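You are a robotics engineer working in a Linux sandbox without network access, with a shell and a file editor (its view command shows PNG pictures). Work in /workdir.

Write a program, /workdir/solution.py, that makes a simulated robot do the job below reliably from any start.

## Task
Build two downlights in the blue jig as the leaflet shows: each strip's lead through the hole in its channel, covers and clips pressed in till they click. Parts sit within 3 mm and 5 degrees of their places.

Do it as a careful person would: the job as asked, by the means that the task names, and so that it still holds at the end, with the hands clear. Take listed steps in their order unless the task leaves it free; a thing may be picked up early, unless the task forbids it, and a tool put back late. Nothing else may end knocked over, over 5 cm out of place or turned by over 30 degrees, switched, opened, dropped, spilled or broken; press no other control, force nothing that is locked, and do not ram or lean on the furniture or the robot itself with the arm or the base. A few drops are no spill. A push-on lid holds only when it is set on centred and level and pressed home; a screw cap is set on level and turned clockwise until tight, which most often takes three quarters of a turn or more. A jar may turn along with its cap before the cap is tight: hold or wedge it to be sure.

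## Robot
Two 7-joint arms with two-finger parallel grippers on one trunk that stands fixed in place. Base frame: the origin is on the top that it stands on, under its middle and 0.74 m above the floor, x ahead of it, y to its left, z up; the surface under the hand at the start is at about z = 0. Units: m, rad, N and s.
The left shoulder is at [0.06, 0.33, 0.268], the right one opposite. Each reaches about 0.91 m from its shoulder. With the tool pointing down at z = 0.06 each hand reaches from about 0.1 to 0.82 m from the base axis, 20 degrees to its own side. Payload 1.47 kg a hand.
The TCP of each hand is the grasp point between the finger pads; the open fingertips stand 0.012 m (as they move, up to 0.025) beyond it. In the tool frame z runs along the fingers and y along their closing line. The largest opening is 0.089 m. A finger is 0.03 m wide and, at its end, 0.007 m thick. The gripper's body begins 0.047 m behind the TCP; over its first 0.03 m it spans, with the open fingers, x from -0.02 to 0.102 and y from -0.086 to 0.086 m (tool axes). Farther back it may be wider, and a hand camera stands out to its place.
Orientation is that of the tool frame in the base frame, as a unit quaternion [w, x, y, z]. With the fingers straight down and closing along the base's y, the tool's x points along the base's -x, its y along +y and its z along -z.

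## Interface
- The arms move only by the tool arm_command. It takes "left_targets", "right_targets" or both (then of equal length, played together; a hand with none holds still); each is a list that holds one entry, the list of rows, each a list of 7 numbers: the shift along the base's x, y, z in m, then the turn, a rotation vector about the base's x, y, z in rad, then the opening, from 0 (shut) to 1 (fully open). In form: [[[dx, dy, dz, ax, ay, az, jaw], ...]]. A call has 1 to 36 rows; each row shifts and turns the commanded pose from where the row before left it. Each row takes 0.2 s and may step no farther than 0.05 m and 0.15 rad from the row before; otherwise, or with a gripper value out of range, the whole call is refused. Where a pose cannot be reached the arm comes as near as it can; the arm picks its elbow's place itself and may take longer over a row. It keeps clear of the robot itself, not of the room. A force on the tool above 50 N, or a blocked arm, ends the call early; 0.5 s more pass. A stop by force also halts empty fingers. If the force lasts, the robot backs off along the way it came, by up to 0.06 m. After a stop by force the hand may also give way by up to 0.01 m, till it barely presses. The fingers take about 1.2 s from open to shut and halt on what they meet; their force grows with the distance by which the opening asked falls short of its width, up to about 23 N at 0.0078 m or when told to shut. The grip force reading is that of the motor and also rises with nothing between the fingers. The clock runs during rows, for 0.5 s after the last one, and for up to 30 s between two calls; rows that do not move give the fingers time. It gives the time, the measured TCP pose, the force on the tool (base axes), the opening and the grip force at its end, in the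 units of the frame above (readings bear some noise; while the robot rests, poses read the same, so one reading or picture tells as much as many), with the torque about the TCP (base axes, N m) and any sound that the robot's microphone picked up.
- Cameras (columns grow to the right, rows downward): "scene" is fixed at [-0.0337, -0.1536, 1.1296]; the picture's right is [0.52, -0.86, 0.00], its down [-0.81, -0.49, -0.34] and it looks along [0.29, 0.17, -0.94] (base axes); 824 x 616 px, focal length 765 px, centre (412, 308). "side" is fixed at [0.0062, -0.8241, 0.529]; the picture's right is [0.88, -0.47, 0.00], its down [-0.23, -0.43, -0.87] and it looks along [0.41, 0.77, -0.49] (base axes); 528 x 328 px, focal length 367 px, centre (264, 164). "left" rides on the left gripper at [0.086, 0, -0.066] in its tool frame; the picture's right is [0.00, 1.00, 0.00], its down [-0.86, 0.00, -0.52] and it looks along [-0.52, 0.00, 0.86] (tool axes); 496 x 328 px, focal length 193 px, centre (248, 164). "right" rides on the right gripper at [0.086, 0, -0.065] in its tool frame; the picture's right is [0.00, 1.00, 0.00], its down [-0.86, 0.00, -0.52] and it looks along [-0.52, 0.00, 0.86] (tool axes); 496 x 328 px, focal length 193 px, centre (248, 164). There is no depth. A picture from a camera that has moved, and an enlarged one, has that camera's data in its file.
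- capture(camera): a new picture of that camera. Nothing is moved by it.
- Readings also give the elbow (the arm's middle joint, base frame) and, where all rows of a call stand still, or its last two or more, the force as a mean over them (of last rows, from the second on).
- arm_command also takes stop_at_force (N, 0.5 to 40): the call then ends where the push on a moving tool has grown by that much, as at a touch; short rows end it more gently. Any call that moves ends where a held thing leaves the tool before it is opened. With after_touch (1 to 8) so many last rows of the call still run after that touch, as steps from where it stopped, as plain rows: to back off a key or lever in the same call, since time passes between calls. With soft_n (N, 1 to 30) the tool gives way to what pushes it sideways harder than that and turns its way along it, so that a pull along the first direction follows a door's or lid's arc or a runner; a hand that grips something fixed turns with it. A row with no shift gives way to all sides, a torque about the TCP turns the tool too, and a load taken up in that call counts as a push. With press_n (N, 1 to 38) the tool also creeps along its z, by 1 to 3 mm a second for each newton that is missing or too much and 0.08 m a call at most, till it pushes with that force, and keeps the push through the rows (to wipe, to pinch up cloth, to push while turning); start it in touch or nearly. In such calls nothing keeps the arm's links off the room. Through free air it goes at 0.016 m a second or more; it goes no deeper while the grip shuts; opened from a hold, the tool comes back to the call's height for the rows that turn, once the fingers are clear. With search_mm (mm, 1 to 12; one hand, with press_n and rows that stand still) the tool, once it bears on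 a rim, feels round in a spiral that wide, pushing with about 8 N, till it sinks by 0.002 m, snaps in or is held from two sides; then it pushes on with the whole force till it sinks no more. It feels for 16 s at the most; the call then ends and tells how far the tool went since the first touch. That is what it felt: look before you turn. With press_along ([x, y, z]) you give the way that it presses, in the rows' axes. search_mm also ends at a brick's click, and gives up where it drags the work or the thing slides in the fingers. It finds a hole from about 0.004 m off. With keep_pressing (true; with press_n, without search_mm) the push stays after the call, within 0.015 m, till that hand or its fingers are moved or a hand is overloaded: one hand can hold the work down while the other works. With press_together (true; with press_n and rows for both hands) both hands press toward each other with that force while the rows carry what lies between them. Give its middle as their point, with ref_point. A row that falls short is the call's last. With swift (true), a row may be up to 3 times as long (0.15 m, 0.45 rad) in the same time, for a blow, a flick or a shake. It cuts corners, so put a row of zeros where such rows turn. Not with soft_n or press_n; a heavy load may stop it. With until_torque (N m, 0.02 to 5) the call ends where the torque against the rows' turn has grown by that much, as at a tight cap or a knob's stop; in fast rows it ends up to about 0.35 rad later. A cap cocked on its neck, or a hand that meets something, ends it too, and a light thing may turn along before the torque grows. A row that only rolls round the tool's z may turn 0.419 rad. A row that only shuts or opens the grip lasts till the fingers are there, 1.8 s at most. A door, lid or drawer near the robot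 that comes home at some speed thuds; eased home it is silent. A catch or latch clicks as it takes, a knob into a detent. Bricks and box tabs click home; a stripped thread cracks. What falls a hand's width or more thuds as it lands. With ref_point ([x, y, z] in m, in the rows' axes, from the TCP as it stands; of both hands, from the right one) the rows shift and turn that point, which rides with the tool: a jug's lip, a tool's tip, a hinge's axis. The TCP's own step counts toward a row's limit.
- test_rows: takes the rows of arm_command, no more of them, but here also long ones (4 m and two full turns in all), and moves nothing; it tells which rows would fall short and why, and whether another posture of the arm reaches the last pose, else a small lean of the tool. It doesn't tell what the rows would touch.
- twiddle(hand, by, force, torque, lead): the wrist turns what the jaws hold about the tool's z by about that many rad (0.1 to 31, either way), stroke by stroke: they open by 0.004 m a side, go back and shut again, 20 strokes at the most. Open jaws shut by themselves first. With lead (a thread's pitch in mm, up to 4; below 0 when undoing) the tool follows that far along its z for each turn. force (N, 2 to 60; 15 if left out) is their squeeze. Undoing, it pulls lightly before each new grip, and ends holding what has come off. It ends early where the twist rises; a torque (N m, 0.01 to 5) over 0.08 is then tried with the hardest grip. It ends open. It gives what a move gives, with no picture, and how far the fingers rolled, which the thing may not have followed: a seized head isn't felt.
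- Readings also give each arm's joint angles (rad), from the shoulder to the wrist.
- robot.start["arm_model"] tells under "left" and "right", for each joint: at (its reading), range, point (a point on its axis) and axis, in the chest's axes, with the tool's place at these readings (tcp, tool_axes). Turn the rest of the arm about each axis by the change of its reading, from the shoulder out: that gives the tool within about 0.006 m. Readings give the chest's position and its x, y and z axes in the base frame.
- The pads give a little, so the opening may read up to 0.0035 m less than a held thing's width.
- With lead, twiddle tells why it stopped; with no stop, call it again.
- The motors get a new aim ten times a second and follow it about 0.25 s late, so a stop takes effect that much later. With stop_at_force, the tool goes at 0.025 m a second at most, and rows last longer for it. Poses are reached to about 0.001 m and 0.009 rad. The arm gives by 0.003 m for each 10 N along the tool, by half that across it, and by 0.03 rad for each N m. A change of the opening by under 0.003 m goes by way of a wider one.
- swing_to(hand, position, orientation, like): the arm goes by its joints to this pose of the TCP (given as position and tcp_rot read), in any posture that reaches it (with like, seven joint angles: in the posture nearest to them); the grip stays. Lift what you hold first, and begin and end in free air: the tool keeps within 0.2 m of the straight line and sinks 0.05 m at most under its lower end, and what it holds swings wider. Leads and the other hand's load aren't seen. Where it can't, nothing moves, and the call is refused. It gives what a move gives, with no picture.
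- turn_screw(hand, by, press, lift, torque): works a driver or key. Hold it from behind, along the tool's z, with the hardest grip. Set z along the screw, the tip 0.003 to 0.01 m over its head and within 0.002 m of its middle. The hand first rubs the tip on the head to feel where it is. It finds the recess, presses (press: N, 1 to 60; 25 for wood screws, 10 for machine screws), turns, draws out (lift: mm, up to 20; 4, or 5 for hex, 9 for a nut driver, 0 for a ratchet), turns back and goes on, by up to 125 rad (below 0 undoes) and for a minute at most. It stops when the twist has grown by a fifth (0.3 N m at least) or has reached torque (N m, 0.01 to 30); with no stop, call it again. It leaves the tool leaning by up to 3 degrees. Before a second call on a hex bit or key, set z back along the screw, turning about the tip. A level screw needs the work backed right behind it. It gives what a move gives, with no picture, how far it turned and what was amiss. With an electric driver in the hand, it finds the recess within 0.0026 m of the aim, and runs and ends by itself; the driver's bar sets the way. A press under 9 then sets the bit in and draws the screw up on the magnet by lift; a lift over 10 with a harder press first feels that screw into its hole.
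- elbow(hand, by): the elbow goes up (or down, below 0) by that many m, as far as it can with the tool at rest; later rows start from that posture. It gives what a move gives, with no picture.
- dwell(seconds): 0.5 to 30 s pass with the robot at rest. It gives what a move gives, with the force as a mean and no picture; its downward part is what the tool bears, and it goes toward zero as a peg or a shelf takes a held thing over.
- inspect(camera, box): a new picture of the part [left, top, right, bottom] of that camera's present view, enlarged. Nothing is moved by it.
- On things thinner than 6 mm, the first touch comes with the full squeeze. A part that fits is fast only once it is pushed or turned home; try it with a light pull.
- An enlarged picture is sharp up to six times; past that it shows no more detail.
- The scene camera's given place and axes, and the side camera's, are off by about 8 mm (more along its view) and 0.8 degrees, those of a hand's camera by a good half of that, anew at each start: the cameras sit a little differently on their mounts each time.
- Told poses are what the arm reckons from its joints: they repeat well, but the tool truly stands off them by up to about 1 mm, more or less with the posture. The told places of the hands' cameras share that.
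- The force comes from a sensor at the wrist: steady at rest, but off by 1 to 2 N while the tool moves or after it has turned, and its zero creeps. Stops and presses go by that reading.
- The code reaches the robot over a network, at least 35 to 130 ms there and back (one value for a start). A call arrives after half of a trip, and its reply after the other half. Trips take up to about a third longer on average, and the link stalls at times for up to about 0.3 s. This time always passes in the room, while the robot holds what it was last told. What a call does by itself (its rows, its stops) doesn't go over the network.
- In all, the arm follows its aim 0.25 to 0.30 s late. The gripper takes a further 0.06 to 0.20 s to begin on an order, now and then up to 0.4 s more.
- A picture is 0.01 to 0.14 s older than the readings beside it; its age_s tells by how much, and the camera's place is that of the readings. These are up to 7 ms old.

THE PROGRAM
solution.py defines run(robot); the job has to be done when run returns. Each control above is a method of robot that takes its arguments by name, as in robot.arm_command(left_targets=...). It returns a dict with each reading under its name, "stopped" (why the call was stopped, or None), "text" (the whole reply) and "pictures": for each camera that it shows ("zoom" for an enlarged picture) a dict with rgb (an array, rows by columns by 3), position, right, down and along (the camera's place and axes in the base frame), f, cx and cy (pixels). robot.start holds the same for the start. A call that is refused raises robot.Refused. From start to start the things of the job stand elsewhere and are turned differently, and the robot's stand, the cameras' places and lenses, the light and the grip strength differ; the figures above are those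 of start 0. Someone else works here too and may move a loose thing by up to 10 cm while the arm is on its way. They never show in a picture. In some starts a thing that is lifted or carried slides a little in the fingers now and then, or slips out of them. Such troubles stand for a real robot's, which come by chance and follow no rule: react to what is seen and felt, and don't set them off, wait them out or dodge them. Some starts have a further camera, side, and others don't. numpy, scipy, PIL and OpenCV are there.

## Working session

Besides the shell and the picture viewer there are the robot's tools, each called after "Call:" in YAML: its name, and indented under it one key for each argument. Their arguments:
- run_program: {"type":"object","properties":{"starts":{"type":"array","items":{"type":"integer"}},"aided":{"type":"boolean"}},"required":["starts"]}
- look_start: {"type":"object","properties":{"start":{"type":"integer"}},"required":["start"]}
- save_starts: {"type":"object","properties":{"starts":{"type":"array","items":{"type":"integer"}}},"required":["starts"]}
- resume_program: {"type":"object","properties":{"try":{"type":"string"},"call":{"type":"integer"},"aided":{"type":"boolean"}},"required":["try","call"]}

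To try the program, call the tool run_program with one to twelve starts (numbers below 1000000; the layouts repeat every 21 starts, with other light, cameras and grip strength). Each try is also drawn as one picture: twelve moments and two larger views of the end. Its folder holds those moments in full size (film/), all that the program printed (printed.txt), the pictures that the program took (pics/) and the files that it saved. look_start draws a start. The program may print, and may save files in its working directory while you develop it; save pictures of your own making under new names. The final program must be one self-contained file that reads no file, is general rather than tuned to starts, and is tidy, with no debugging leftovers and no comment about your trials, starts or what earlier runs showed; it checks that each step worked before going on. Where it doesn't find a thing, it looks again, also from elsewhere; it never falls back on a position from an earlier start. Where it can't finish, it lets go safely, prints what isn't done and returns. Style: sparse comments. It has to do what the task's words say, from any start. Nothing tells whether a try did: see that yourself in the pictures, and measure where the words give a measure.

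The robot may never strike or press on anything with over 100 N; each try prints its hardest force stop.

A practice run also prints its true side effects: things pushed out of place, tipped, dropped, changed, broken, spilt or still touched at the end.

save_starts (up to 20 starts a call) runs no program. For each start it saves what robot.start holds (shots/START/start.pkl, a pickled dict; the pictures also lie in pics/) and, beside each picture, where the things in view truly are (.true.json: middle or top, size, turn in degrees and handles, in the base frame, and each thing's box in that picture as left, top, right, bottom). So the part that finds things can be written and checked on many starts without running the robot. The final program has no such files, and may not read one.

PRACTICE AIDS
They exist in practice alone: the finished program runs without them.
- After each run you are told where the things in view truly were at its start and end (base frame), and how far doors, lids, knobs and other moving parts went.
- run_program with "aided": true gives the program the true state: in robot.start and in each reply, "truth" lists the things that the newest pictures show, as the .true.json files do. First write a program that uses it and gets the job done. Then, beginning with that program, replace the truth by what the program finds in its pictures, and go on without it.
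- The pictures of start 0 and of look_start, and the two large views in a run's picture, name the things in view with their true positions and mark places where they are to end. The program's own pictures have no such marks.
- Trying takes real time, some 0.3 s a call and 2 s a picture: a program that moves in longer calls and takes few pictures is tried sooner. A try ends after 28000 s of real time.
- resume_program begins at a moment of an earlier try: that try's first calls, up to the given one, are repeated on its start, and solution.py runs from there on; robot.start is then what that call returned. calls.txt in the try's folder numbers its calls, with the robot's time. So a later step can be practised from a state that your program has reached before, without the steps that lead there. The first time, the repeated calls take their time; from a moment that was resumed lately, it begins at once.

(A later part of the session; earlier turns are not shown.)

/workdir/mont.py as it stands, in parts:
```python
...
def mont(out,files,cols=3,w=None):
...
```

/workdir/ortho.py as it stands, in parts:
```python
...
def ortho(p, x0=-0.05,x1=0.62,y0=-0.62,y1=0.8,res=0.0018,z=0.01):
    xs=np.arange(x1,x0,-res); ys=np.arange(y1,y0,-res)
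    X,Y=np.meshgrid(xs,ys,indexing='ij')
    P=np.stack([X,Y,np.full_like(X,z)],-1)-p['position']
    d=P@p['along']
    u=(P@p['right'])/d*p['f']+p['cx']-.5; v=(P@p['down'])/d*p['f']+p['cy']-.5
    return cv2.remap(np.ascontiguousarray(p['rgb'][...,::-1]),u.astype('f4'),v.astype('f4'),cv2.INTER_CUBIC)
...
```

Call:
run_program:
  starts: [190,192,193,194,195,197,198,200,202,203,208,209]

```text
start 190: the program ran to its end; ended at 1139 s after 825 calls; force stops 0; side effects: none; picture: runs/034_start190/film.png
truly, at the start (base frame, m): downlight housing middle [0.306, 0.366, 0.024], turned 174.0 degrees; wired led strip middle [0.486, 0.586, 0.02], turned 36.0 degrees; channel reflector middle [0.136, 0.005, 0.011], turned 33.0 degrees; wired led strip middle [0.49, 0.468, 0.034], turned -3.0 degrees; channel reflector middle [0.151, -0.22, 0.011], turned 80.0 degrees; downlight housing middle [0.223, 0.602, 0.024], turned -13.0 degrees; wired led strip middle [0.488, 0.42, 0.034], turned -3.0 degrees; channel reflector middle [0.256, -0.088, 0.011], turned -115.0 degrees; wired led strip middle [0.485, 0.372, 0.034], turned -3.0 degrees; channel reflector middle [0.252, -0.239, 0.011], turned -88.0 degrees; channel cover middle [0.454, -0.026, 0.007], turned -1.0 degrees; spring clip middle [0.518, 0.227, 0.005], turned 157.0 degrees; channel cover middle [0.423, -0.156, 0.007], turned 171.0 degrees; spring clip middle [0.489, 0.305, 0.005], turned -74.0 degrees; channel cover middle [0.414, -0.357, 0.007], turned 161.0 degrees; spring clip middle [0.198, 0.106, 0.005], turned -78.0 degrees
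truly, at the end (base frame, m): downlight housing middle [0.329, 0.235, 0.054], turned -180.0 degrees; wired led strip middle [0.329, 0.209, 0.036], turned 0.0 degrees; channel reflector middle [0.331, 0.079, 0.067], turned 0.0 degrees; wired led strip middle [0.33, 0.079, 0.036], turned -1.0 degrees; channel reflector middle [0.331, 0.131, 0.067], turned 0.0 degrees; downlight housing middle [0.33, 0.105, 0.054], turned 0.0 degrees; wired led strip middle [0.33, 0.131, 0.036], turned -1.0 degrees; channel reflector middle [0.33, 0.209, 0.067], turned 0.0 degrees; wired led strip middle [0.329, 0.261, 0.036], turned 0.0 degrees; channel reflector middle [0.329, 0.262, 0.067], turned 180.0 degrees; channel cover middle [0.33, 0.079, 0.079], turned 0.0 degrees; spring clip middle [0.247, 0.235, 0.057], turned 179.0 degrees; channel cover middle [0.329, 0.261, 0.079], turned -180.0 degrees; spring clip middle [0.411, 0.235, 0.057], turned 180.0 degrees; channel cover middle [0.331, 0.131, 0.079], turned 180.0 degrees; spring clip middle [0.248, 0.105, 0.057], turned 0.0 degrees
Trying again: the clip is not seen where it was set down.
Trying again: the reflector slipped out of its grip.
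Trying again: the reflector slipped out of its grip.
Trying again: the cover is not where it was seen.
Both downlights are built.

start 192: the program ran to its end; ended at 1114 s after 738 calls; force stops 0; side effects: none; picture: runs/034_start192/film.png
truly, at the start (base frame, m): downlight housing middle [0.276, 0.402, 0.024], turned -3.0 degrees; wired led strip middle [0.484, 0.594, 0.02], turned -71.0 degrees; channel reflector middle [0.272, -0.024, 0.011], turned -1.0 degrees; wired led strip middle [0.496, 0.488, 0.034], turned -4.0 degrees; channel reflector middle [0.254, -0.081, 0.011], turned 6.0 degrees; downlight housing middle [0.283, 0.604, 0.024], turned -104.0 degrees; wired led strip middle [0.492, 0.44, 0.034], turned -4.0 degrees; channel reflector middle [0.261, -0.195, 0.011], turned 2.0 degrees; wired led strip middle [0.314, 0.276, 0.03], turned 177.0 degrees; channel reflector middle [0.418, -0.376, 0.011], turned -157.0 degrees; channel cover middle [0.427, -0.011, 0.007], turned 9.0 degrees; channel cover middle [0.431, -0.075, 0.007], turned 0.0 degrees; spring clip middle [0.437, 0.188, 0.005], turned 107.0 degrees; channel cover middle [0.432, -0.133, 0.007], turned -4.0 degrees; spring clip middle [0.376, 0.313, 0.008], turned -90.0 degrees; channel cover middle [0.312, -0.333, 0.007], turned 98.0 degrees
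truly, at the end (base frame, m): downlight housing middle [0.33, 0.105, 0.054], turned 0.0 degrees; wired led strip middle [0.33, 0.079, 0.036], turned 180.0 degrees; channel reflector middle [0.33, 0.131, 0.067], turned 0.0 degrees; wired led strip middle [0.33, 0.131, 0.036], turned 0.0 degrees; channel reflector middle [0.33, 0.079, 0.067], turned 0.0 degrees; downlight housing middle [0.33, 0.235, 0.054], turned -180.0 degrees; wired led strip middle [0.331, 0.209, 0.036], turned 0.0 degrees; channel reflector middle [0.33, 0.261, 0.067], turned 0.0 degrees; wired led strip middle [0.33, 0.261, 0.036], turned -180.0 degrees; channel reflector middle [0.33, 0.209, 0.067], turned -180.0 degrees; channel cover middle [0.33, 0.261, 0.079], turned 0.0 degrees; spring clip middle [0.248, 0.235, 0.057], turned 180.0 degrees; channel cover middle [0.33, 0.079, 0.079], turned 0.0 degrees; spring clip middle [0.248, 0.104, 0.057], turned 0.0 degrees; channel cover middle [0.33, 0.209, 0.079], turned 0.0 degrees; spring clip middle [0.412, 0.236, 0.057], turned -179.0 degrees
Both downlights are built.

start 193: the program ran to its end; ended at 5963 s after 4858 calls; force stops 0; side effects: none; picture: runs/034_start193/film.png
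truly, at the start (base frame, m): downlight housing middle [0.305, 0.395, 0.024], turned 1.0 degrees; wired led strip middle [0.437, 0.609, 0.02], turned -61.0 degrees; channel reflector middle [0.134, 0.166, 0.011], turned 78.0 degrees; wired led strip middle [0.4, 0.31, 0.02], turned -168.0 degrees; channel reflector middle [0.197, -0.097, 0.011], turned 1.0 degrees; downlight housing middle [0.208, 0.559, 0.024], turned -81.0 degrees; wired led strip middle [0.49, 0.431, 0.034], turned 0.0 degrees; channel reflector middle [0.181, -0.253, 0.011], turned 81.0 degrees; wired led strip middle [0.305, 0.19, 0.03], turned 39.0 degrees; channel reflector middle [0.297, -0.25, 0.011], turned -58.0 degrees; channel cover middle [0.417, -0.001, 0.007], turned 30.0 degrees; spring clip middle [0.625, 0.47, 0.005], turned 138.0 degrees; channel cover middle [0.42, -0.093, 0.007], turned 1.0 degrees; spring clip middle [0.491, 0.065, 0.005], turned 173.0 degrees; channel cover middle [0.456, -0.161, 0.007], turned -1.0 degrees; spring clip middle [0.514, 0.163, 0.005], turned -76.0 degrees
truly, at the end (base frame, m): downlight housing middle [0.33, 0.105, 0.054], turned -180.0 degrees; wired led strip middle [0.33, 0.131, 0.036], turned 180.0 degrees; wired led strip middle [0.33, 0.079, 0.036], turned 0.0 degrees; channel reflector middle [0.331, 0.209, 0.067], turned 0.0 degrees; downlight housing middle [0.331, 0.235, 0.054], turned 180.0 degrees; wired led strip middle [0.331, 0.262, 0.036], turned 180.0 degrees; channel reflector middle [0.331, 0.079, 0.067], turned 0.0 degrees; wired led strip middle [0.331, 0.209, 0.036], turned 180.0 degrees; channel reflector middle [0.331, 0.261, 0.067], turned 0.0 degrees; channel cover middle [0.331, 0.261, 0.079], turned 0.0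 degrees; spring clip middle [0.413, 0.235, 0.057], turned -180.0 degrees; channel cover middle [0.33, 0.079, 0.079], turned 0.0 degrees; spring clip middle [0.248, 0.104, 0.057], turned 0.0 degrees; channel cover middle [0.331, 0.209, 0.079], turned 0.0 degrees; spring clip middle [0.249, 0.235, 0.057], turned 1.0 degrees; channel cover middle [0.33, 0.131, 0.079], turned 1.0 degrees
Trying again: the clip slipped out of its grip.
Trying again: the housing slipped out of its grip.
Trying again: the strip slipped out of its grip.
Trying again: the cover slipped out of its grip.
Trying again: the fingers did not shut on the cover.
Trying again: the fingers did not shut on the cover.
Trying again: the fingers did not get to the cover.
Trying again: the fingers did not shut on the cover.
Trying again: the fingers did not shut on the cover.
Trying again: the fingers did not shut on the cover.
Trying again: the fingers did not shut on the cover.
Trying again: the fingers did not get to the cover.
Trying again: the fingers did not shut on the cover.
Trying again: the cover is not where it was seen.
Trying again: the cover is not where it was seen.
Trying again: the fingers did not shut on the cover.
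Trying again: the fingers did not shut on the cover.
Trying again: the cover is not where it was seen.
Trying again: the fingers did not shut on the cover.
Trying again: the cover is not where it was seen.
Trying again: the fingers did not shut on the cover.
Trying again: the fingers did not shut on the cover.
Both downlights are built.

start 194: the program ran to its end; ended at 4535 s after 3972 calls; force stops 0; side effects: none; picture: runs/034_start194/film.png
truly, at the start (base frame, m): downlight housing middle [0.301, 0.396, 0.024], turned 1.0 degrees; wired led strip middle [0.478, 0.52, 0.034], turned 7.0 degrees; channel reflector middle [0.106, -0.047, 0.011], turned 115.0 degrees; wired led strip middle [0.519, 0.602, 0.02], turned -149.0 degrees; channel reflector middle [0.246, -0.055, 0.011], turned -32.0 degrees; downlight housing middle [0.074, 0.531, 0.024], turned 33.0 degrees; wired led strip middle [0.328, 0.28, 0.03], turned -161.0 degrees; channel reflector middle [0.27, -0.163, 0.011], turned -36.0 degrees; wired led strip middle [0.5, 0.385, 0.013], turned 98.0 degrees; channel reflector middle [0.271, -0.314, 0.011], turned 39.0 degrees; channel cover middle [0.441, -0.024, 0.007], turned -3.0 degrees; spring clip middle [0.516, 0.192, 0.005], turned 0.0 degrees; channel cover middle [0.452, -0.088, 0.007], turned -4.0 degrees; spring clip middle [0.123, 0.101, 0.005], turned -94.0 degrees; channel cover middle [0.437, -0.161, 0.007], turned -1.0 degrees; spring clip middle [0.465, 0.026, 0.005], turned -174.0 degrees
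truly, at the end (base frame, m): downlight housing middle [0.329, 0.235, 0.054], turned 180.0 degrees; wired led strip middle [0.331, 0.132, 0.036], turned 0.0 degrees; channel reflector middle [0.331, 0.131, 0.067], turned -180.0 degrees; wired led strip middle [0.329, 0.209, 0.036], turned 0.0 degrees; channel reflector middle [0.33, 0.261, 0.067], turned -180.0 degrees; downlight housing middle [0.331, 0.105, 0.054], turned 0.0 degrees; wired led strip middle [0.33, 0.261, 0.036], turned -1.0 degrees; channel reflector middle [0.329, 0.209, 0.067], turned 180.0 degrees; wired led strip middle [0.331, 0.079, 0.036], turned -180.0 degrees; channel reflector middle [0.331, 0.079, 0.067], turned 0.0 degrees; channel cover middle [0.33, 0.131, 0.079], turned 0.0 degrees; spring clip middle [0.247, 0.235, 0.057], turned 180.0 degrees; channel cover middle [0.329, 0.261, 0.079], turned 0.0 degrees; spring clip middle [0.411, 0.235, 0.057], turned -180.0 degrees; channel cover middle [0.331, 0.079, 0.079], turned 0.0 degrees; spring clip middle [0.413, 0.105, 0.057], turned -179.0 degrees
Trying again: the clip is not seen where it was set down.
Trying again: the housing is not where it was seen.
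Trying again: the reflector is not seen where it was set down.
Trying again: no reflector can be taken.
Trying again: no reflector can be taken.
Trying again: the fingers did not get to the housing.
Trying again: no reflector can be taken.
Trying again: no reflector can be taken.
Trying again: no reflector can be taken.
Trying again: the fingers did not get to the housing.
Trying again: no reflector can be taken.
Trying again: the reflector is not where it was seen.
Trying again: no reflector can be taken.
Trying again: no reflector can be taken.
Trying again: the fingers did not shut on the housing.
Both downlights are built.

start 195: the program ran to its end; ended at 1137 s after 810 calls; force stops 0; side effects: none; picture: runs/034_start195/film.png
truly, at the start (base frame, m): downlight housing middle [0.25, 0.267, 0.024], turned -26.0 degrees; wired led strip middle [0.549, 0.407, 0.02], turned 102.0 degrees; channel reflector middle [0.197, -0.106, 0.011], turned -2.0 degrees; wired led strip middle [0.454, 0.468, 0.02], turned -2.0 degrees; channel reflector middle [0.187, -0.221, 0.011], turned 2.0 degrees; downlight housing middle [0.276, 0.521, 0.024], turned -168.0 degrees; wired led strip middle [0.463, 0.335, 0.034], turned -3.0 degrees; channel reflector middle [0.222, -0.429, 0.011], turned -176.0 degrees; wired led strip middle [0.245, 0.06, 0.03], turned 55.0 degrees; channel reflector middle [0.247, -0.33, 0.011], turned -13.0 degrees; channel cover middle [0.391, -0.104, 0.007], turned 13.0 degrees; spring clip middle [0.408, -0.04, 0.005], turned 4.0 degrees; channel cover middle [0.354, -0.222, 0.007], turned -84.0 degrees; spring clip middle [0.469, 0.124, 0.01], turned 176.0 degrees; channel cover middle [0.508, -0.278, 0.007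], turned -179.0 degrees; spring clip middle [0.369, -0.004, 0.013], turned 180.0 degrees
truly, at the end (base frame, m): downlight housing middle [0.28, 0.005, 0.054], turned 0.0 degrees; wired led strip middle [0.281, 0.031, 0.036], turned 0.0 degrees; channel reflector middle [0.28, 0.109, 0.067], turned 0.0 degrees; wired led strip middle [0.28, 0.109, 0.036], turned 0.0 degrees; channel reflector middle [0.28, 0.161, 0.067], turned 0.0 degrees; downlight housing middle [0.28, 0.135, 0.054], turned 180.0 degrees; wired led strip middle [0.281, 0.161, 0.036], turned -1.0 degrees; channel reflector middle [0.28, 0.031, 0.067], turned 180.0 degrees; wired led strip middle [0.28, -0.021, 0.036], turned 0.0 degrees; channel reflector middle [0.28, -0.021, 0.067], turned 0.0 degrees; channel cover middle [0.28, 0.109, 0.079], turned 0.0 degrees; spring clip middle [0.362, 0.005, 0.057], turned 178.0 degrees; channel cover middle [0.28, -0.021, 0.079], turned 0.0 degrees; spring clip middle [0.198, 0.005, 0.057], turned 0.0 degrees; channel cover middle [0.28, 0.031, 0.079], turned 180.0 degrees; spring clip middle [0.362, 0.134, 0.057], turned -179.0 degrees
Trying again: the housing is not where it was seen.
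Trying again: the clip is not seen where it was set down.
Both downlights are built.

start 197: the program ran to its end; ended at 1139 s after 772 calls; force stops 0; side effects: none; picture: runs/034_start197/film.png
truly, at the start (base frame, m): downlight housing middle [0.275, 0.243, 0.024], turned 0.0 degrees; wired led strip middle [0.458, 0.45, 0.02], turned -158.0 degrees; channel reflector middle [0.283, -0.173, 0.011], turned 8.0 degrees; wired led strip middle [0.478, 0.322, 0.028], turned -59.0 degrees; channel reflector middle [0.212, -0.236, 0.011], turned 8.0 degrees; downlight housing middle [0.2, 0.42, 0.024], turned -82.0 degrees; wired led strip middle [0.466, 0.18, 0.02], turned 19.0 degrees; channel reflector middle [0.216, -0.316, 0.011], turned 7.0 degrees; wired led strip middle [0.285, 0.154, 0.02], turned -180.0 degrees; channel reflector middle [0.211, -0.417, 0.011], turned 67.0 degrees; channel cover middle [0.441, -0.153, 0.007], turned 7.0 degrees; spring clip middle [0.129, 0.048, 0.005], turned 154.0 degrees; channel cover middle [0.453, -0.24, 0.007], turned -13.0 degrees; spring clip middle [0.466, -0.086, 0.005], turned 24.0 degrees; channel cover middle [0.554, -0.332, 0.007], turned 0.0 degrees; spring clip middle [0.149, -0.07, 0.005], turned -145.0 degrees
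truly, at the end (base frame, m): downlight housing middle [0.33, -0.045, 0.054], turned 0.0 degrees; channel reflector middle [0.331, -0.071, 0.067], turned 0.0 degrees; wired led strip middle [0.331, 0.058, 0.036], turned 0.0 degrees; channel reflector middle [0.33, -0.019, 0.067], turned 0.0 degrees; downlight housing middle [0.331, 0.085, 0.054], turned -180.0 degrees; wired led strip middle [0.331, -0.072, 0.036], turned 0.0 degrees; channel reflector middle [0.33, 0.059, 0.067], turned 0.0 degrees; wired led strip middle [0.331, 0.111, 0.036], turned 180.0 degrees; channel reflector middle [0.331, 0.111, 0.067], turned 0.0 degrees; channel cover middle [0.33, -0.071, 0.079], turned 0.0 degrees; spring clip middle [0.413, 0.085, 0.057], turned -179.0 degrees; channel cover middle [0.33, -0.019, 0.079], turned 0.0 degrees; spring clip middle [0.249, 0.085, 0.057], turned 0.0 degrees; channel cover middle [0.331, 0.111, 0.079], turned 0.0 degrees; spring clip middle [0.412, -0.045, 0.057], turned -180.0 degrees; channel cover middle [0.331, 0.059, 0.079], turned 0.0 degrees
Trying again: the cover is not where it was seen.
Both downlights are built.

start 198: the program ran to its end; ended at 1443 s after 1092 calls; force stops 0; side effects: none; picture: runs/034_start198/film.png
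truly, at the start (base frame, m): downlight housing middle [0.266, 0.347, 0.024], turned -4.0 degrees; wired led strip middle [0.502, 0.541, 0.02], turned 109.0 degrees; channel reflector middle [0.096, 0.12, 0.011], turned -149.0 degrees; wired led strip middle [0.443, 0.552, 0.02], turned 87.0 degrees; channel reflector middle [0.185, -0.059, 0.011], turned -1.0 degrees; downlight housing middle [0.23, 0.523, 0.024], turned 172.0 degrees; wired led strip middle [0.442, 0.331, 0.013], turned 82.0 degrees; channel reflector middle [0.159, -0.188, 0.011], turned -96.0 degrees; wired led strip middle [0.283, 0.138, 0.03], turned 115.0 degrees; channel reflector middle [0.263, -0.18, 0.011], turned 171.0 degrees; channel cover middle [0.404, -0.066, 0.007], turned 7.0 degrees; spring clip middle [0.142, 0.392, 0.005], turned -85.0 degrees; channel cover middle [0.378, -0.393, 0.007], turned -13.0 degrees; spring clip middle [0.201, 0.111, 0.015], turned -172.0 degrees; channel cover middle [0.21, -0.373, 0.007], turned -25.0 degrees; spring clip middle [0.342, -0.013, 0.014], turned 90.0 degrees
truly, at the end (base frame, m): downlight housing middle [0.28, 0.055, 0.054], turned 0.0 degrees; wired led strip middle [0.28, 0.081, 0.036], turned 0.0 degrees; channel reflector middle [0.28, 0.081, 0.067], turned -180.0 degrees; wired led strip middle [0.28, 0.029, 0.036], turned 0.0 degrees; channel reflector middle [0.28, 0.029, 0.067], turned 0.0 degrees; downlight housing middle [0.28, 0.185, 0.054], turned 180.0 degrees; wired led strip middle [0.28, 0.211, 0.036], turned 179.0 degrees; channel reflector middle [0.28, 0.211, 0.067], turned 180.0 degrees; wired led strip middle [0.279, 0.158, 0.036], turned 180.0 degrees; channel reflector middle [0.28, 0.159, 0.067],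 turned 180.0 degrees; channel cover middle [0.28, 0.029, 0.079], turned 0.0 degrees; spring clip middle [0.198, 0.054, 0.057], turned 0.0 degrees; channel cover middle [0.28, 0.159, 0.079], turned 0.0 degrees; spring clip middle [0.362, 0.184, 0.057], turned 178.0 degrees; channel cover middle [0.28, 0.211, 0.079], turned 0.0 degrees; spring clip middle [0.198, 0.185, 0.057], turned 179.0 degrees
Trying again: the strip slipped out of its grip.
Trying again: the strip slipped out of its grip.
Trying again: the fingers did not shut on the strip.
Trying again: the clip did not go home.
Both downlights are built.

start 200: the program ran to its end; ended at 1162 s after 798 calls; force stops 0; side effects: none; picture: runs/034_start200/film.png
truly, at the start (base frame, m): downlight housing middle [0.234, 0.264, 0.024], turned 11.0 degrees; wired led strip middle [0.42, 0.469, 0.02], turned -91.0 degrees; channel reflector middle [0.139, -0.161, 0.011], turned 36.0 degrees; wired led strip middle [0.519, 0.497, 0.02], turned 47.0 degrees; channel reflector middle [0.441, -0.429, 0.011], turned -167.0 degrees; downlight housing middle [0.232, 0.492, 0.024], turned -164.0 degrees; wired led strip middle [0.309, 0.098, 0.03], turned -133.0 degrees; channel reflector middle [0.257, -0.244, 0.011], turned 1.0 degrees; wired led strip middle [0.394, 0.221, 0.008], turned 50.0 degrees; channel reflector middle [0.286, -0.322, 0.011], turned 25.0 degrees; channel cover middle [0.448, -0.121, 0.007], turned 4.0 degrees; spring clip middle [0.301, -0.108, 0.005], turned 9.0 degrees; channel cover middle [0.411, -0.183, 0.007], turned 3.0 degrees; spring clip middle [0.234, 0.015, 0.008], turned -14.0 degrees; channel cover middle [0.439, -0.264, 0.007], turned 0.0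 degrees; spring clip middle [0.479, 0.207, 0.005], turned -107.0 degrees
truly, at the end (base frame, m): downlight housing middle [0.33, 0.005, 0.054], turned 0.0 degrees; wired led strip middle [0.33, 0.031, 0.036], turned 180.0 degrees; channel reflector middle [0.33, -0.021, 0.067], turned 0.0 degrees; wired led strip middle [0.33, 0.161, 0.036], turned -1.0 degrees; channel reflector middle [0.33, 0.109, 0.067], turned 180.0 degrees; downlight housing middle [0.33, 0.135, 0.054], turned 180.0 degrees; wired led strip middle [0.33, -0.021, 0.036], turned 179.0 degrees; channel reflector middle [0.33, 0.161, 0.067], turned 0.0 degrees; wired led strip middle [0.33, 0.108, 0.036], turned 180.0 degrees; channel reflector middle [0.33, 0.031, 0.067], turned 180.0 degrees; channel cover middle [0.33, 0.161, 0.079], turned 0.0 degrees; spring clip middle [0.412, 0.134, 0.057], turned 177.0 degrees; channel cover middle [0.329, -0.021, 0.079], turned 0.0 degrees; spring clip middle [0.248, 0.005, 0.057], turned 180.0 degrees; channel cover middle [0.33, 0.031, 0.079], turned 0.0 degrees; spring clip middle [0.248, 0.135, 0.057], turned 0.0 degrees
Trying again: the cover is not where it was seen.
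Both downlights are built.

start 202: the program ran to its end; ended at 1282 s after 915 calls; force stops 0; side effects: none; picture: runs/034_start202/film.png
truly, at the start (base frame, m): downlight housing middle [0.249, 0.348, 0.024], turned -2.0 degrees; wired led strip middle [0.423, 0.617, 0.02], turned 85.0 degrees; channel reflector middle [0.215, -0.025, 0.011], turned -1.0 degrees; wired led strip middle [0.528, 0.586, 0.02], turned 23.0 degrees; channel reflector middle [0.1, -0.171, 0.011], turned 112.0 degrees; downlight housing middle [0.181, 0.536, 0.024], turned -58.0 degrees; wired led strip middle [0.49, 0.431, 0.034], turned 0.0 degrees; channel reflector middle [0.215, -0.343, 0.011], turned 114.0 degrees; wired led strip middle [0.383, 0.492, 0.02], turned 101.0 degrees; channel reflector middle [0.31, -0.13, 0.011], turned 100.0 degrees; channel cover middle [0.432, -0.001, 0.007], turned 16.0 degrees; spring clip middle [0.168, 0.191, 0.005], turned 171.0 degrees; channel cover middle [0.453, -0.085, 0.007], turned 14.0 degrees; spring clip middle [0.185, 0.049, 0.005], turned 69.0 degrees; channel cover middle [0.426, -0.176, 0.007], turned -16.0 degrees; spring clip middle [0.198, 0.108, 0.005], turned 151.0 degrees
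truly, at the end (base frame, m): downlight housing middle [0.33, 0.105, 0.054], turned 0.0 degrees; wired led strip middle [0.331, 0.131, 0.036], turned 0.0 degrees; channel reflector middle [0.33, 0.08, 0.067], turned 0.0 degrees; wired led strip middle [0.331, 0.26, 0.036], turned 0.0 degrees; channel reflector middle [0.331, 0.131, 0.067], turned 0.0 degrees; downlight housing middle [0.33, 0.235, 0.054], turned 180.0 degrees; wired led strip middle [0.33, 0.208, 0.036], turned 0.0 degrees; channel reflector middle [0.331, 0.209, 0.067], turned 0.0 degrees; wired led strip middle [0.331, 0.08, 0.036], turned 0.0 degrees; channel reflector middle [0.331, 0.26, 0.067], turned 180.0 degrees; channel cover middle [0.331, 0.261, 0.079], turned 0.0 degrees; spring clip middle [0.412, 0.234, 0.057], turned 179.0 degrees; channel cover middle [0.33, 0.209, 0.079], turned 0.0 degrees; spring clip middle [0.248, 0.105, 0.057], turned 0.0 degrees; channel cover middle [0.33, 0.079, 0.079], turned 0.0 degrees; spring clip middle [0.412, 0.105, 0.057], turned -180.0 degrees
Trying again: the clip slipped out of its grip.
Trying again: the clip slipped out of its grip.
Trying again: the clip is not seen where it was set down.
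Both downlights are built.

start 203: the program ran to its end; ended at 1059 s after 759 calls; force stops 0; side effects: none; picture: runs/034_start203/film.png
truly, at the start (base frame, m): downlight housing middle [0.321, 0.388, 0.024], turned -1.0 degrees; wired led strip middle [0.361, 0.588, 0.02], turned 87.0 degrees; channel reflector middle [0.139, 0.115, 0.011], turned -86.0 degrees; wired led strip middle [0.28, 0.305, 0.02], turned -178.0 degrees; channel reflector middle [0.162, -0.053, 0.011], turned 22.0 degrees; downlight housing middle [0.207, 0.559, 0.024], turned 109.0 degrees; wired led strip middle [0.529, 0.602, 0.02], turned 43.0 degrees; channel reflector middle [0.24, -0.15, 0.011], turned -11.0 degrees; wired led strip middle [0.3, 0.213, 0.03], turned -85.0 degrees; channel reflector middle [0.222, -0.226, 0.011], turned 3.0 degrees; channel cover middle [0.442, -0.007, 0.007], turned 178.0 degrees; spring clip middle [0.198, 0.161, 0.005], turned 67.0 degrees; channel cover middle [0.274, -0.301, 0.007], turned -165.0 degrees; spring clip middle [0.306, -0.058, 0.005], turned -165.0 degrees; channel cover middle [0.405, -0.148, 0.007], turned -108.0 degrees; spring clip middle [0.418, 0.24, 0.014], turned -180.0 degrees
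truly, at the end (base frame, m): downlight housing middle [0.33, 0.235, 0.054], turned 0.0 degrees; wired led strip middle [0.331, 0.079, 0.036], turned 1.0 degrees; wired led strip middle [0.33, 0.261, 0.036], turned -180.0 degrees; channel reflector middle [0.331, 0.13, 0.067], turned 0.0 degrees; downlight housing middle [0.331, 0.105, 0.054], turned 0.0 degrees; wired led strip middle [0.33, 0.209, 0.036], turned 0.0 degrees; channel reflector middle [0.331, 0.209, 0.067], turned 0.0 degrees; wired led strip middle [0.331, 0.131, 0.036], turned 180.0 degrees; channel reflector middle [0.331, 0.079, 0.067], turned 0.0 degrees; channel cover middle [0.33, 0.209, 0.079], turned 180.0 degrees; spring clip middle [0.248, 0.235, 0.057], turned -180.0 degrees; channel cover middle [0.33, 0.261, 0.079], turned 180.0 degrees; spring clip middle [0.249, 0.105, 0.057], turned 0.0 degrees; channel cover middle [0.331, 0.131, 0.079], turned 180.0 degrees; spring clip middle [0.413, 0.105, 0.057], turned -180.0 degrees; channel cover middle [0.331, 0.079, 0.079], turned -180.0 degrees
Both downlights are built.

start 208: the program ran to its end; ended at 1778 s after 1392 calls; force stops 0; side effects: none; picture: runs/034_start208/film.png
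truly, at the start (base frame, m): downlight housing middle [0.293, 0.077, 0.024], turned 3.0 degrees; wired led strip middle [0.502, 0.24, 0.034], turned -2.0 degrees; channel reflector middle [0.254, -0.32, 0.011], turned -7.0 degrees; wired led strip middle [0.509, 0.277, 0.02], turned 3.0 degrees; channel reflector middle [0.226, -0.387, 0.011], turned 168.0 degrees; downlight housing middle [0.234, 0.28, 0.024], turned -119.0 degrees; wired led strip middle [0.306, -0.055, 0.03], turned -162.0 degrees; channel reflector middle [0.311, -0.508, 0.011], turned -89.0 degrees; wired led strip middle [0.498, 0.096, 0.034], turned -2.0 degrees; channel reflector middle [0.129, -0.561, 0.011], turned 123.0 degrees; channel cover middle [0.44, -0.315, 0.007], turned -1.0 degrees; spring clip middle [0.336, -0.26, 0.015], turned 48.0 degrees; channel cover middle [0.451, -0.416, 0.007], turned 55.0 degrees; spring clip middle [0.192, -0.079, 0.005], turned 16.0 degrees; channel cover middle [0.492, -0.624, 0.007], turned -18.0 degrees; spring clip middle [0.469, 0.012, 0.005], turned 121.0 degrees
truly, at the end (base frame, m): downlight housing middle [0.33, -0.195, 0.054], turned 0.0 degrees; wired led strip middle [0.329, -0.039, 0.036], turned 0.0 degrees; channel reflector middle [0.33, -0.168, 0.067], turned 180.0 degrees; wired led strip middle [0.33, -0.091, 0.036], turned 0.0 degrees; channel reflector middle [0.33, -0.039, 0.067], turned -180.0 degrees; downlight housing middle [0.33, -0.065, 0.054], turned 180.0 degrees; wired led strip middle [0.329, -0.221, 0.036], turned -1.0 degrees; channel reflector middle [0.33, -0.221, 0.067], turned 0.0 degrees; wired led strip middle [0.33, -0.169, 0.036], turned 0.0 degrees; channel reflector middle [0.33, -0.092,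 0.067], turned 180.0 degrees; channel cover middle [0.33, -0.221, 0.079], turned 0.0 degrees; spring clip middle [0.248, -0.194, 0.057], turned -180.0 degrees; channel cover middle [0.33, -0.039, 0.079], turned 0.0 degrees; spring clip middle [0.412, -0.066, 0.057], turned 179.0 degrees; channel cover middle [0.33, -0.091, 0.079], turned 0.0 degrees; spring clip middle [0.412, -0.195, 0.057], turned -180.0 degrees
Trying again: the strip slipped out of its grip.
Trying again: the fingers did not shut on the strip.
Trying again: the strip slipped out of its grip.
Trying again: the clip slipped out of its grip.
Trying again: the housing is not where it was seen.
Trying again: the cover slipped out of its grip.
Trying again: the left arm found no way.
Trying again: the left arm found no way.
Both downlights are built.

start 209: the program ran to its end; ended at 1237 s after 844 calls; force stops 0; side effects: none; picture: runs/034_start209/film.png
truly, at the start (base frame, m): downlight housing middle [0.28, 0.341, 0.024], turned 7.0 degrees; wired led strip middle [0.486, 0.497, 0.005], turned -162.0 degrees; channel reflector middle [0.209, -0.41, 0.011], turned 47.0 degrees; wired led strip middle [0.49, 0.379, 0.034], turned 0.0 degrees; channel reflector middle [0.134, -0.108, 0.011], turned -29.0 degrees; downlight housing middle [0.272, 0.564, 0.024], turned -174.0 degrees; wired led strip middle [0.479, 0.543, 0.005], turned -24.0 degrees; channel reflector middle [0.183, -0.207, 0.011], turned 17.0 degrees; wired led strip middle [0.449, 0.169, 0.008], turned -8.0 degrees; channel reflector middle [0.36, -0.369, 0.011], turned 29.0 degrees; channel cover middle [0.396, -0.116, 0.007], turned -7.0 degrees; spring clip middle [0.4, 0.22, 0.005], turned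 13.0 degrees; channel cover middle [0.43, -0.196, 0.007], turned -179.0 degrees; spring clip middle [0.179, 0.113, 0.005], turned 79.0 degrees; channel cover middle [0.459, -0.262, 0.007], turned 4.0 degrees; spring clip middle [0.439, -0.061, 0.005], turned 168.0 degrees
truly, at the end (base frame, m): downlight housing middle [0.33, 0.005, 0.054], turned 0.0 degrees; wired led strip middle [0.33, -0.022, 0.036], turned 0.0 degrees; channel reflector middle [0.329, 0.031, 0.067], turned 0.0 degrees; wired led strip middle [0.331, 0.161, 0.036], turned 0.0 degrees; channel reflector middle [0.331, 0.161, 0.067], turned -1.0 degrees; downlight housing middle [0.33, 0.135, 0.054], turned 179.0 degrees; wired led strip middle [0.33, 0.031, 0.036], turned -180.0 degrees; channel reflector middle [0.329, -0.022, 0.067], turned 0.0 degrees; wired led strip middle [0.33, 0.109, 0.036], turned 179.0 degrees; channel reflector middle [0.329, 0.109, 0.067], turned 0.0 degrees; channel cover middle [0.33, 0.161, 0.079], turned -1.0 degrees; spring clip middle [0.412, 0.134, 0.057], turned 179.0 degrees; channel cover middle [0.33, 0.031, 0.079], turned 180.0 degrees; spring clip middle [0.248, 0.136, 0.057], turned 0.0 degrees; channel cover middle [0.33, 0.109, 0.079], turned 0.0 degrees; spring clip middle [0.412, 0.004, 0.057], turned -180.0 degrees
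Trying again: the strip is not seen where it was set down.
Both downlights are built.
```

View /workdir/runs/034_start193/film.png

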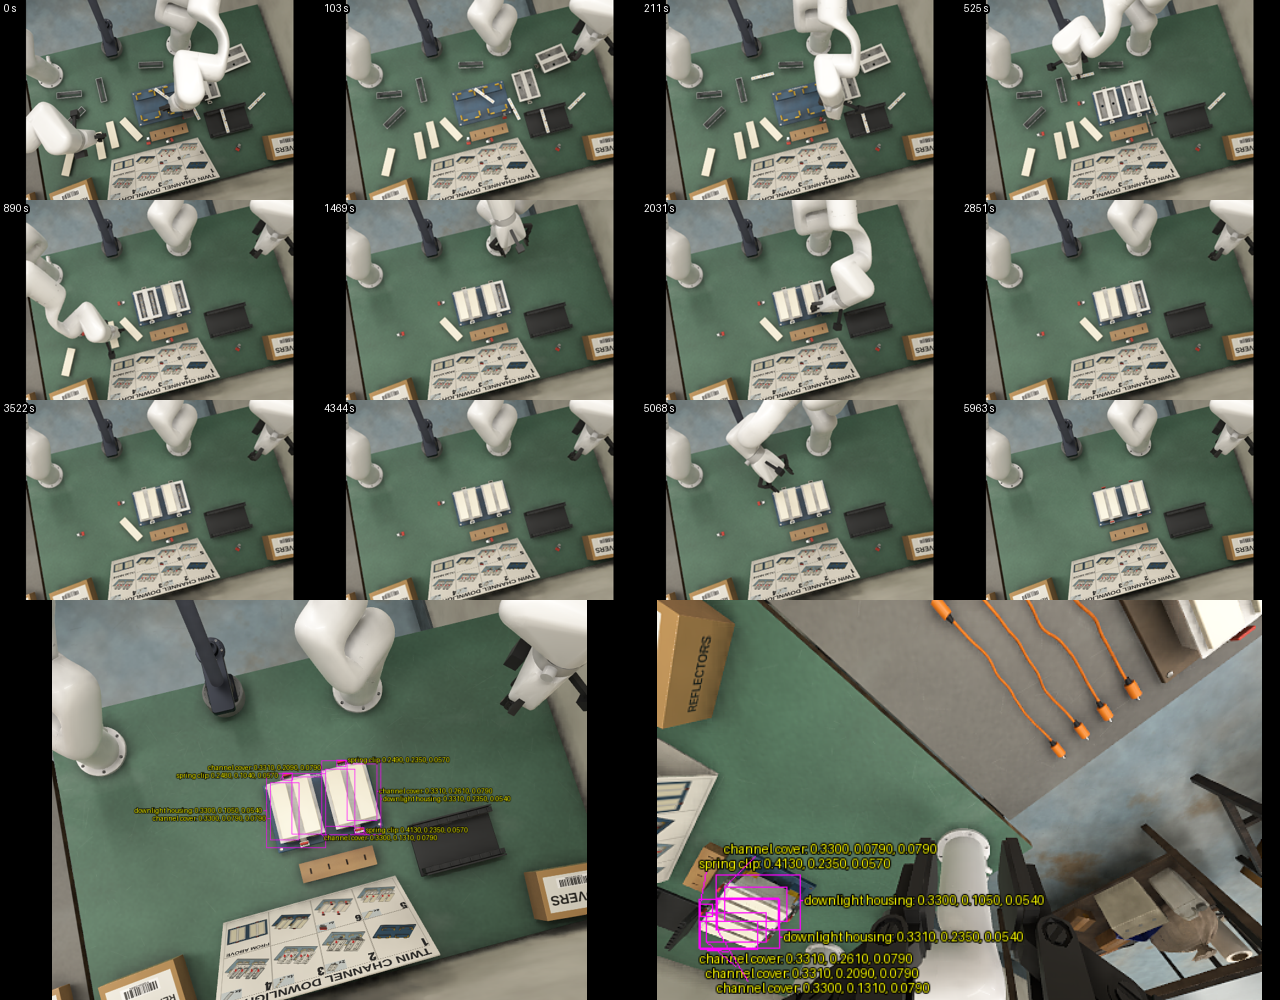

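View /workdir/runs/034_start194/film.png

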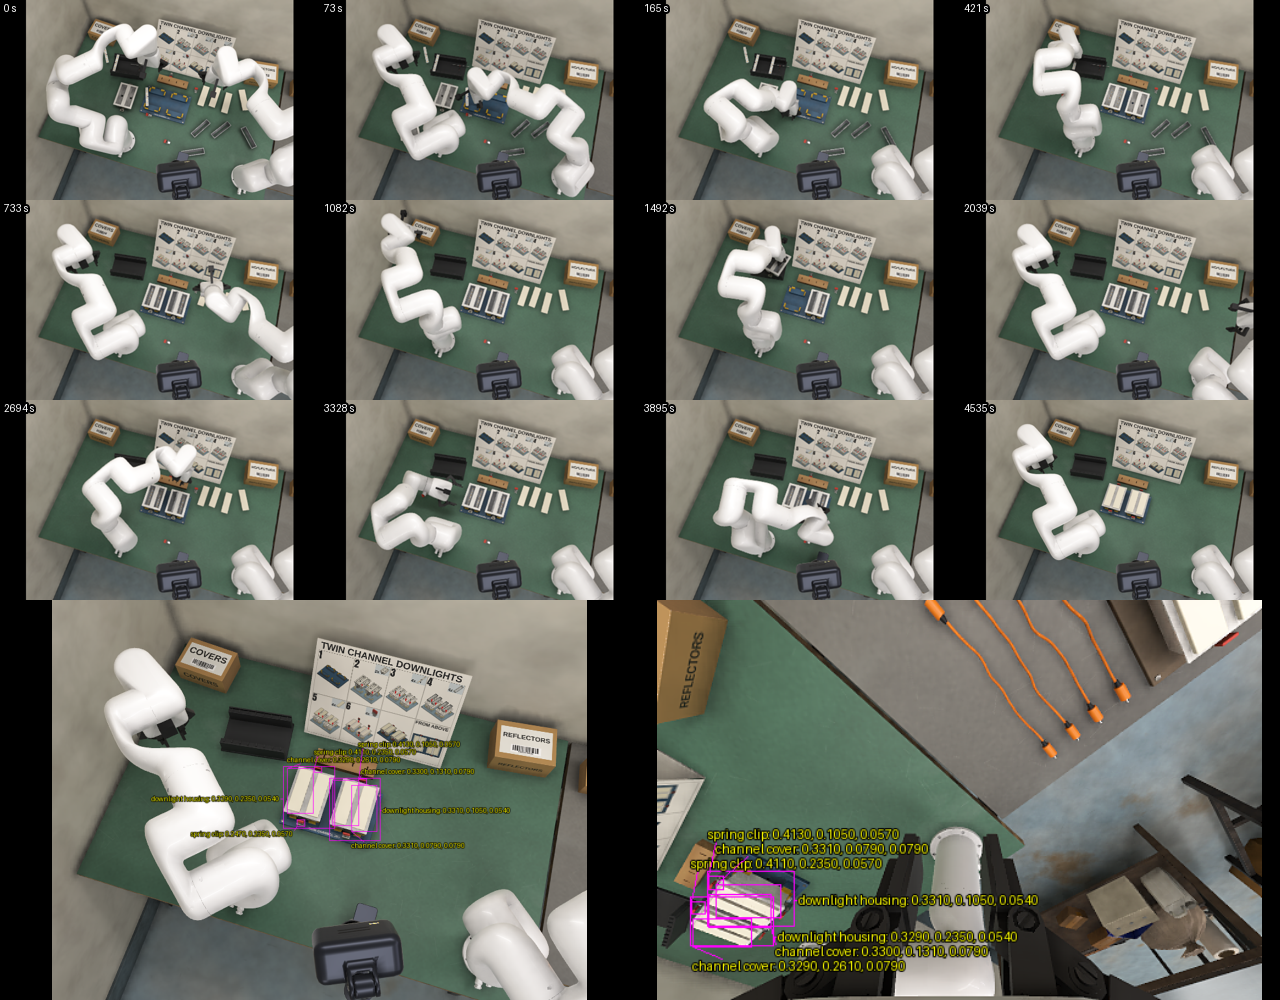

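```bash
cd /workdir; cmp solution.py bak/solution_034.py && echo same; ls runs/034_start193 runs/034_start193/film; ls runs/034_start193/pics | wc -l; ls runs/034_start193/pics | head -4; ls runs/034_start193/pics | tail -4; grep -c slipped runs/034_*/printed.txt; grep -i -h -E "leant|blocked|hardest|thud|pop" runs/034_*/printed.txt runs/034_*/calls.txt | head; cat mont.py
```

```text
same
runs/034_start193:
calls.txt
film
film.png
pics
printed.txt
solution.py

runs/034_start193/film:
00_0s.png
01_103s.png
02_211s.png
03_525s.png
04_890s.png
05_1469s.png
06_2031s.png
07_2851s.png
08_3522s.png
09_4344s.png
10_5068s.png
11_5963s.png
5592
000_left.json
000_left.png
000_right.json
000_right.png
998_zoom.json
998_zoom.png
999_zoom.json
999_zoom.png
runs/034_start190/printed.txt:2
runs/034_start192/printed.txt:0
runs/034_start193/printed.txt:4
runs/034_start194/printed.txt:0
runs/034_start195/printed.txt:0
runs/034_start197/printed.txt:0
runs/034_start198/printed.txt:2
runs/034_start200/printed.txt:0
runs/034_start202/printed.txt:2
runs/034_start203/printed.txt:0
runs/034_start208/printed.txt:4
runs/034_start209/printed.txt:0
import cv2,sys,numpy as np,os
def mont(out,files,cols=3,w=None):
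    ims=[]
    for f in files:
        im=cv2.imread(f) if isinstance(f,str) else f.copy()
        if im is None: print('missing',f); continue
        if w: im=cv2.resize(im,(w,int(im.shape[0]*w/im.shape[1])),interpolation=cv2.INTER_AREA if w<im.shape[1] else cv2.INTER_CUBIC)
        if isinstance(f,str): cv2.putText(im,os.path.basename(f)[:-4],(4,14),0,0.45,(0,255,255),1)
        ims.append(im)
    H=max(i.shape[0] for i in ims); W=max(i.shape[1] for i in ims)
    rows=(len(ims)+cols-1)//cols; M=np.zeros((rows*H,cols*W,3),'u1')
    for k,i in enumerate(ims): M[k//cols*H:k//cols*H+i.shape[0],k%cols*W:k%cols*W+i.shape[1]]=i
    cv2.imwrite(out,M)
if __name__=='__main__':
    mont(sys.argv[1],sys.argv[4:],int(sys.argv[2]),int(sys.argv[3]) or None)
```

```bash
cd /workdir && python3 - <<'E'
import cv2,glob,numpy as np
from mont import mont
def crop(f,label):
    im=cv2.imread(f); h=cv2.cvtColor(im,cv2.COLOR_BGR2HSV)
    m=((h[...,0]>100)&(h[...,0]<116)&(h[...,1]>125)&(h[...,2]>60)).astype('f4')
    first=cv2.cvtColor(cv2.imread(sorted(glob.glob(f.rsplit('/',1)[0]+'/*.png'))[1]),cv2.COLOR_BGR2HSV)
    m+=((first[...,0]>100)&(first[...,0]<116)&(first[...,1]>110)&(first[...,2]>70))
    _,_,_,(x,y)=cv2.minMaxLoc(cv2.GaussianBlur(m,(0,0),45)); k=im.shape[1]/824
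    c=cv2.getRectSubPix(im,(int(260*k),int(220*k)),(float(x),float(y))); c=cv2.resize(c,(390,330),interpolation=cv2.INTER_CUBIC)
    cv2.putText(c,label,(4,18),0,.6,(0,255,255),2); return c
ims=[crop(sorted(glob.glob(r+'/film/[0-9]*.png'))[-1],r[-3:]) for r in sorted(glob.glob('runs/034_*'))]
mont('v/ends.png',ims,4)
cv2.imwrite('v/r193.png',cv2.resize(crop('runs/034_start193/film/04_890s.png','193 890s'),None,fx=2,fy=2,interpolation=cv2.INTER_CUBIC))
E
```

```text
(no output)
```

View /workdir/v/ends.png

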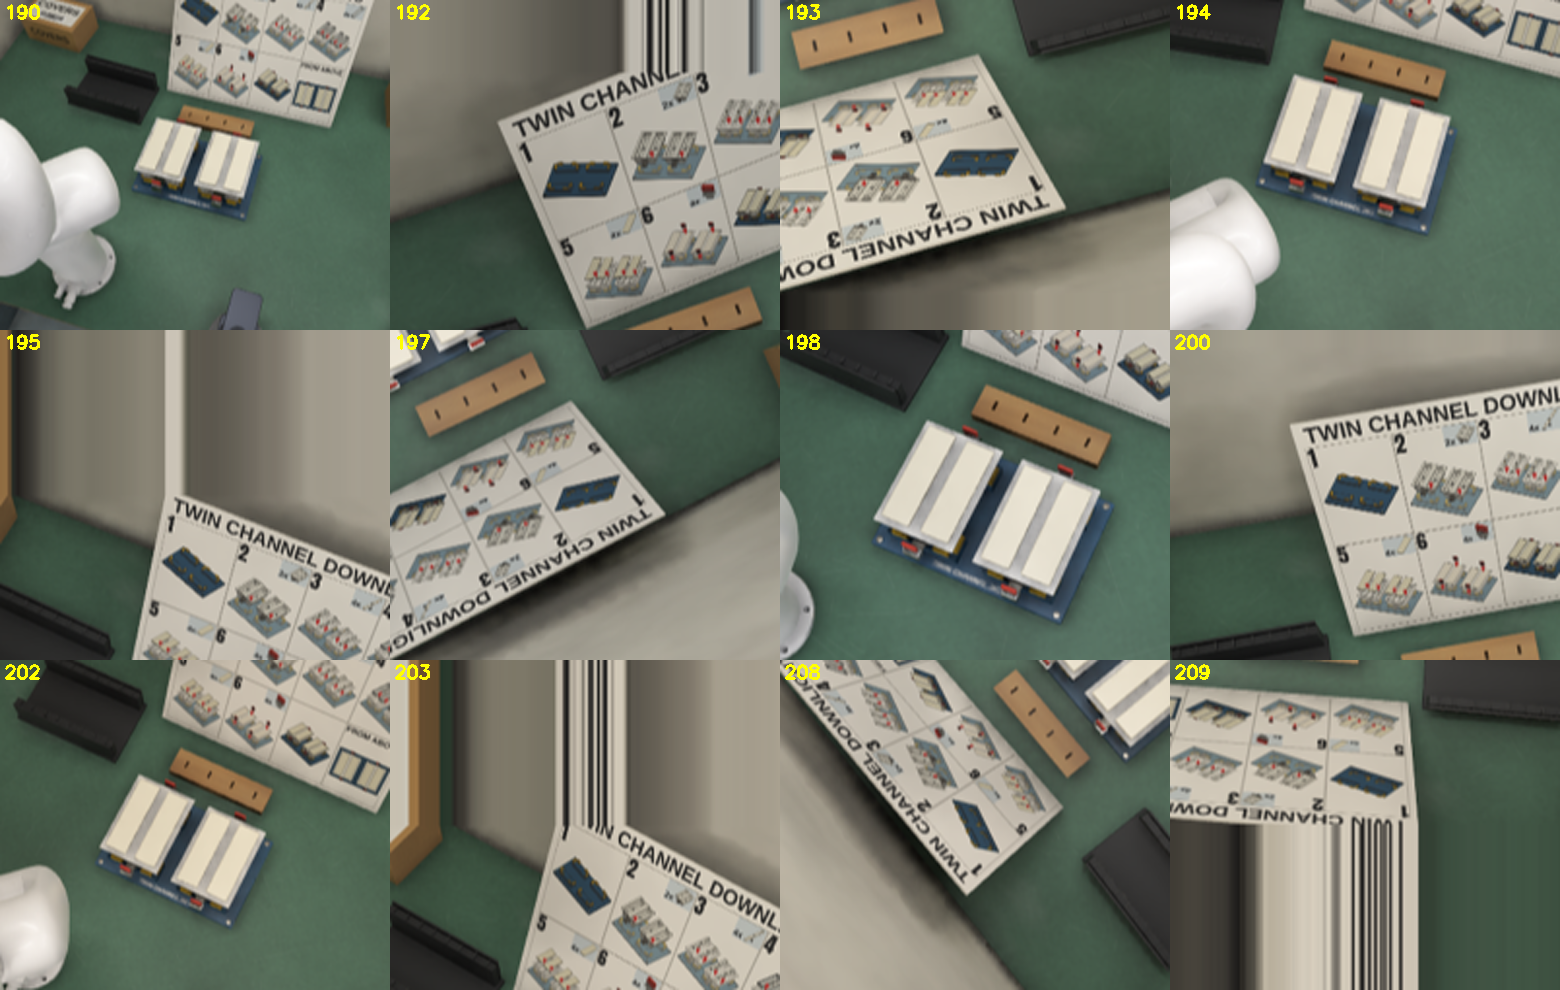

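View /workdir/v/r193.png

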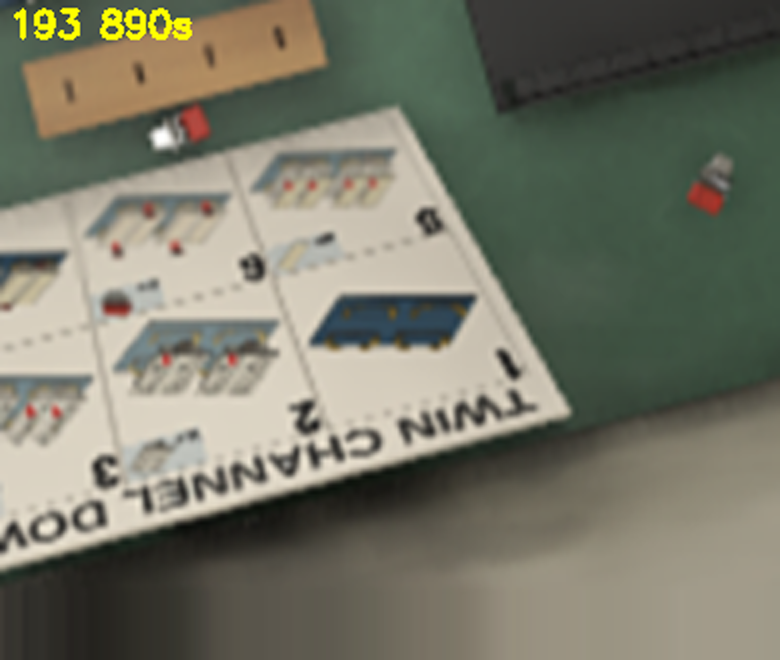

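```bash
cd /workdir && cut -c1-400 runs/034_start193/pics/000_scene.json | tr -d ' \n' | cut -c1-400; echo; python3 - <<'E'
import cv2,glob,json,numpy as np
from mont import mont
J={190:(.33,.17),192:(.33,.17),193:(.33,.17),194:(.33,.17),195:(.28,.07),197:(.33,.02),198:(.28,.12),200:(.33,.07),202:(.33,.17),203:(.33,.17),208:(.33,-.13),209:(.33,.07)}
def crop(s,f,label,n=390):
    im=cv2.imread(f); c=json.load(open(f'runs/034_start{s}/pics/000_scene.json')); k=im.shape[1]/(2*c['cx'])
    d=np.array([*J[s],.06])-c['position']; z=d@c['along']; x=k*(c['cx']+c['f']*(d@c['right'])/z); y=k*(c['cy']+c['f']*(d@c['down'])/z); w=int(k*c['f']*.34/z)
    o=cv2.resize(cv2.getRectSubPix(im,(w,w),(float(x),float(y))),(n,n),interpolation=cv2.INTER_CUBIC); cv2.putText(o,label,(4,18),0,.6,(0,255,255),2); return o
mont('v/ends2.png',[crop(s,sorted(glob.glob(f'runs/034_start{s}/film/[0-9]*.png'))[-1],str(s)) for s in J],4)
cv2.imwrite('v/r193b.png',crop(193,'runs/034_start193/film/04_890s.png','193 890s',700))
E
```

```text
{"position":[0.5104,0.1196,1.2052],"right":[0.2573,0.9663,0.0],"down":[0.9533,-0.2538,-0.1634],"along":[-0.1579,0.042,-0.9866],"f":761.9,"cx":412.0,"cy":308.0,"age_s":0.132}
```

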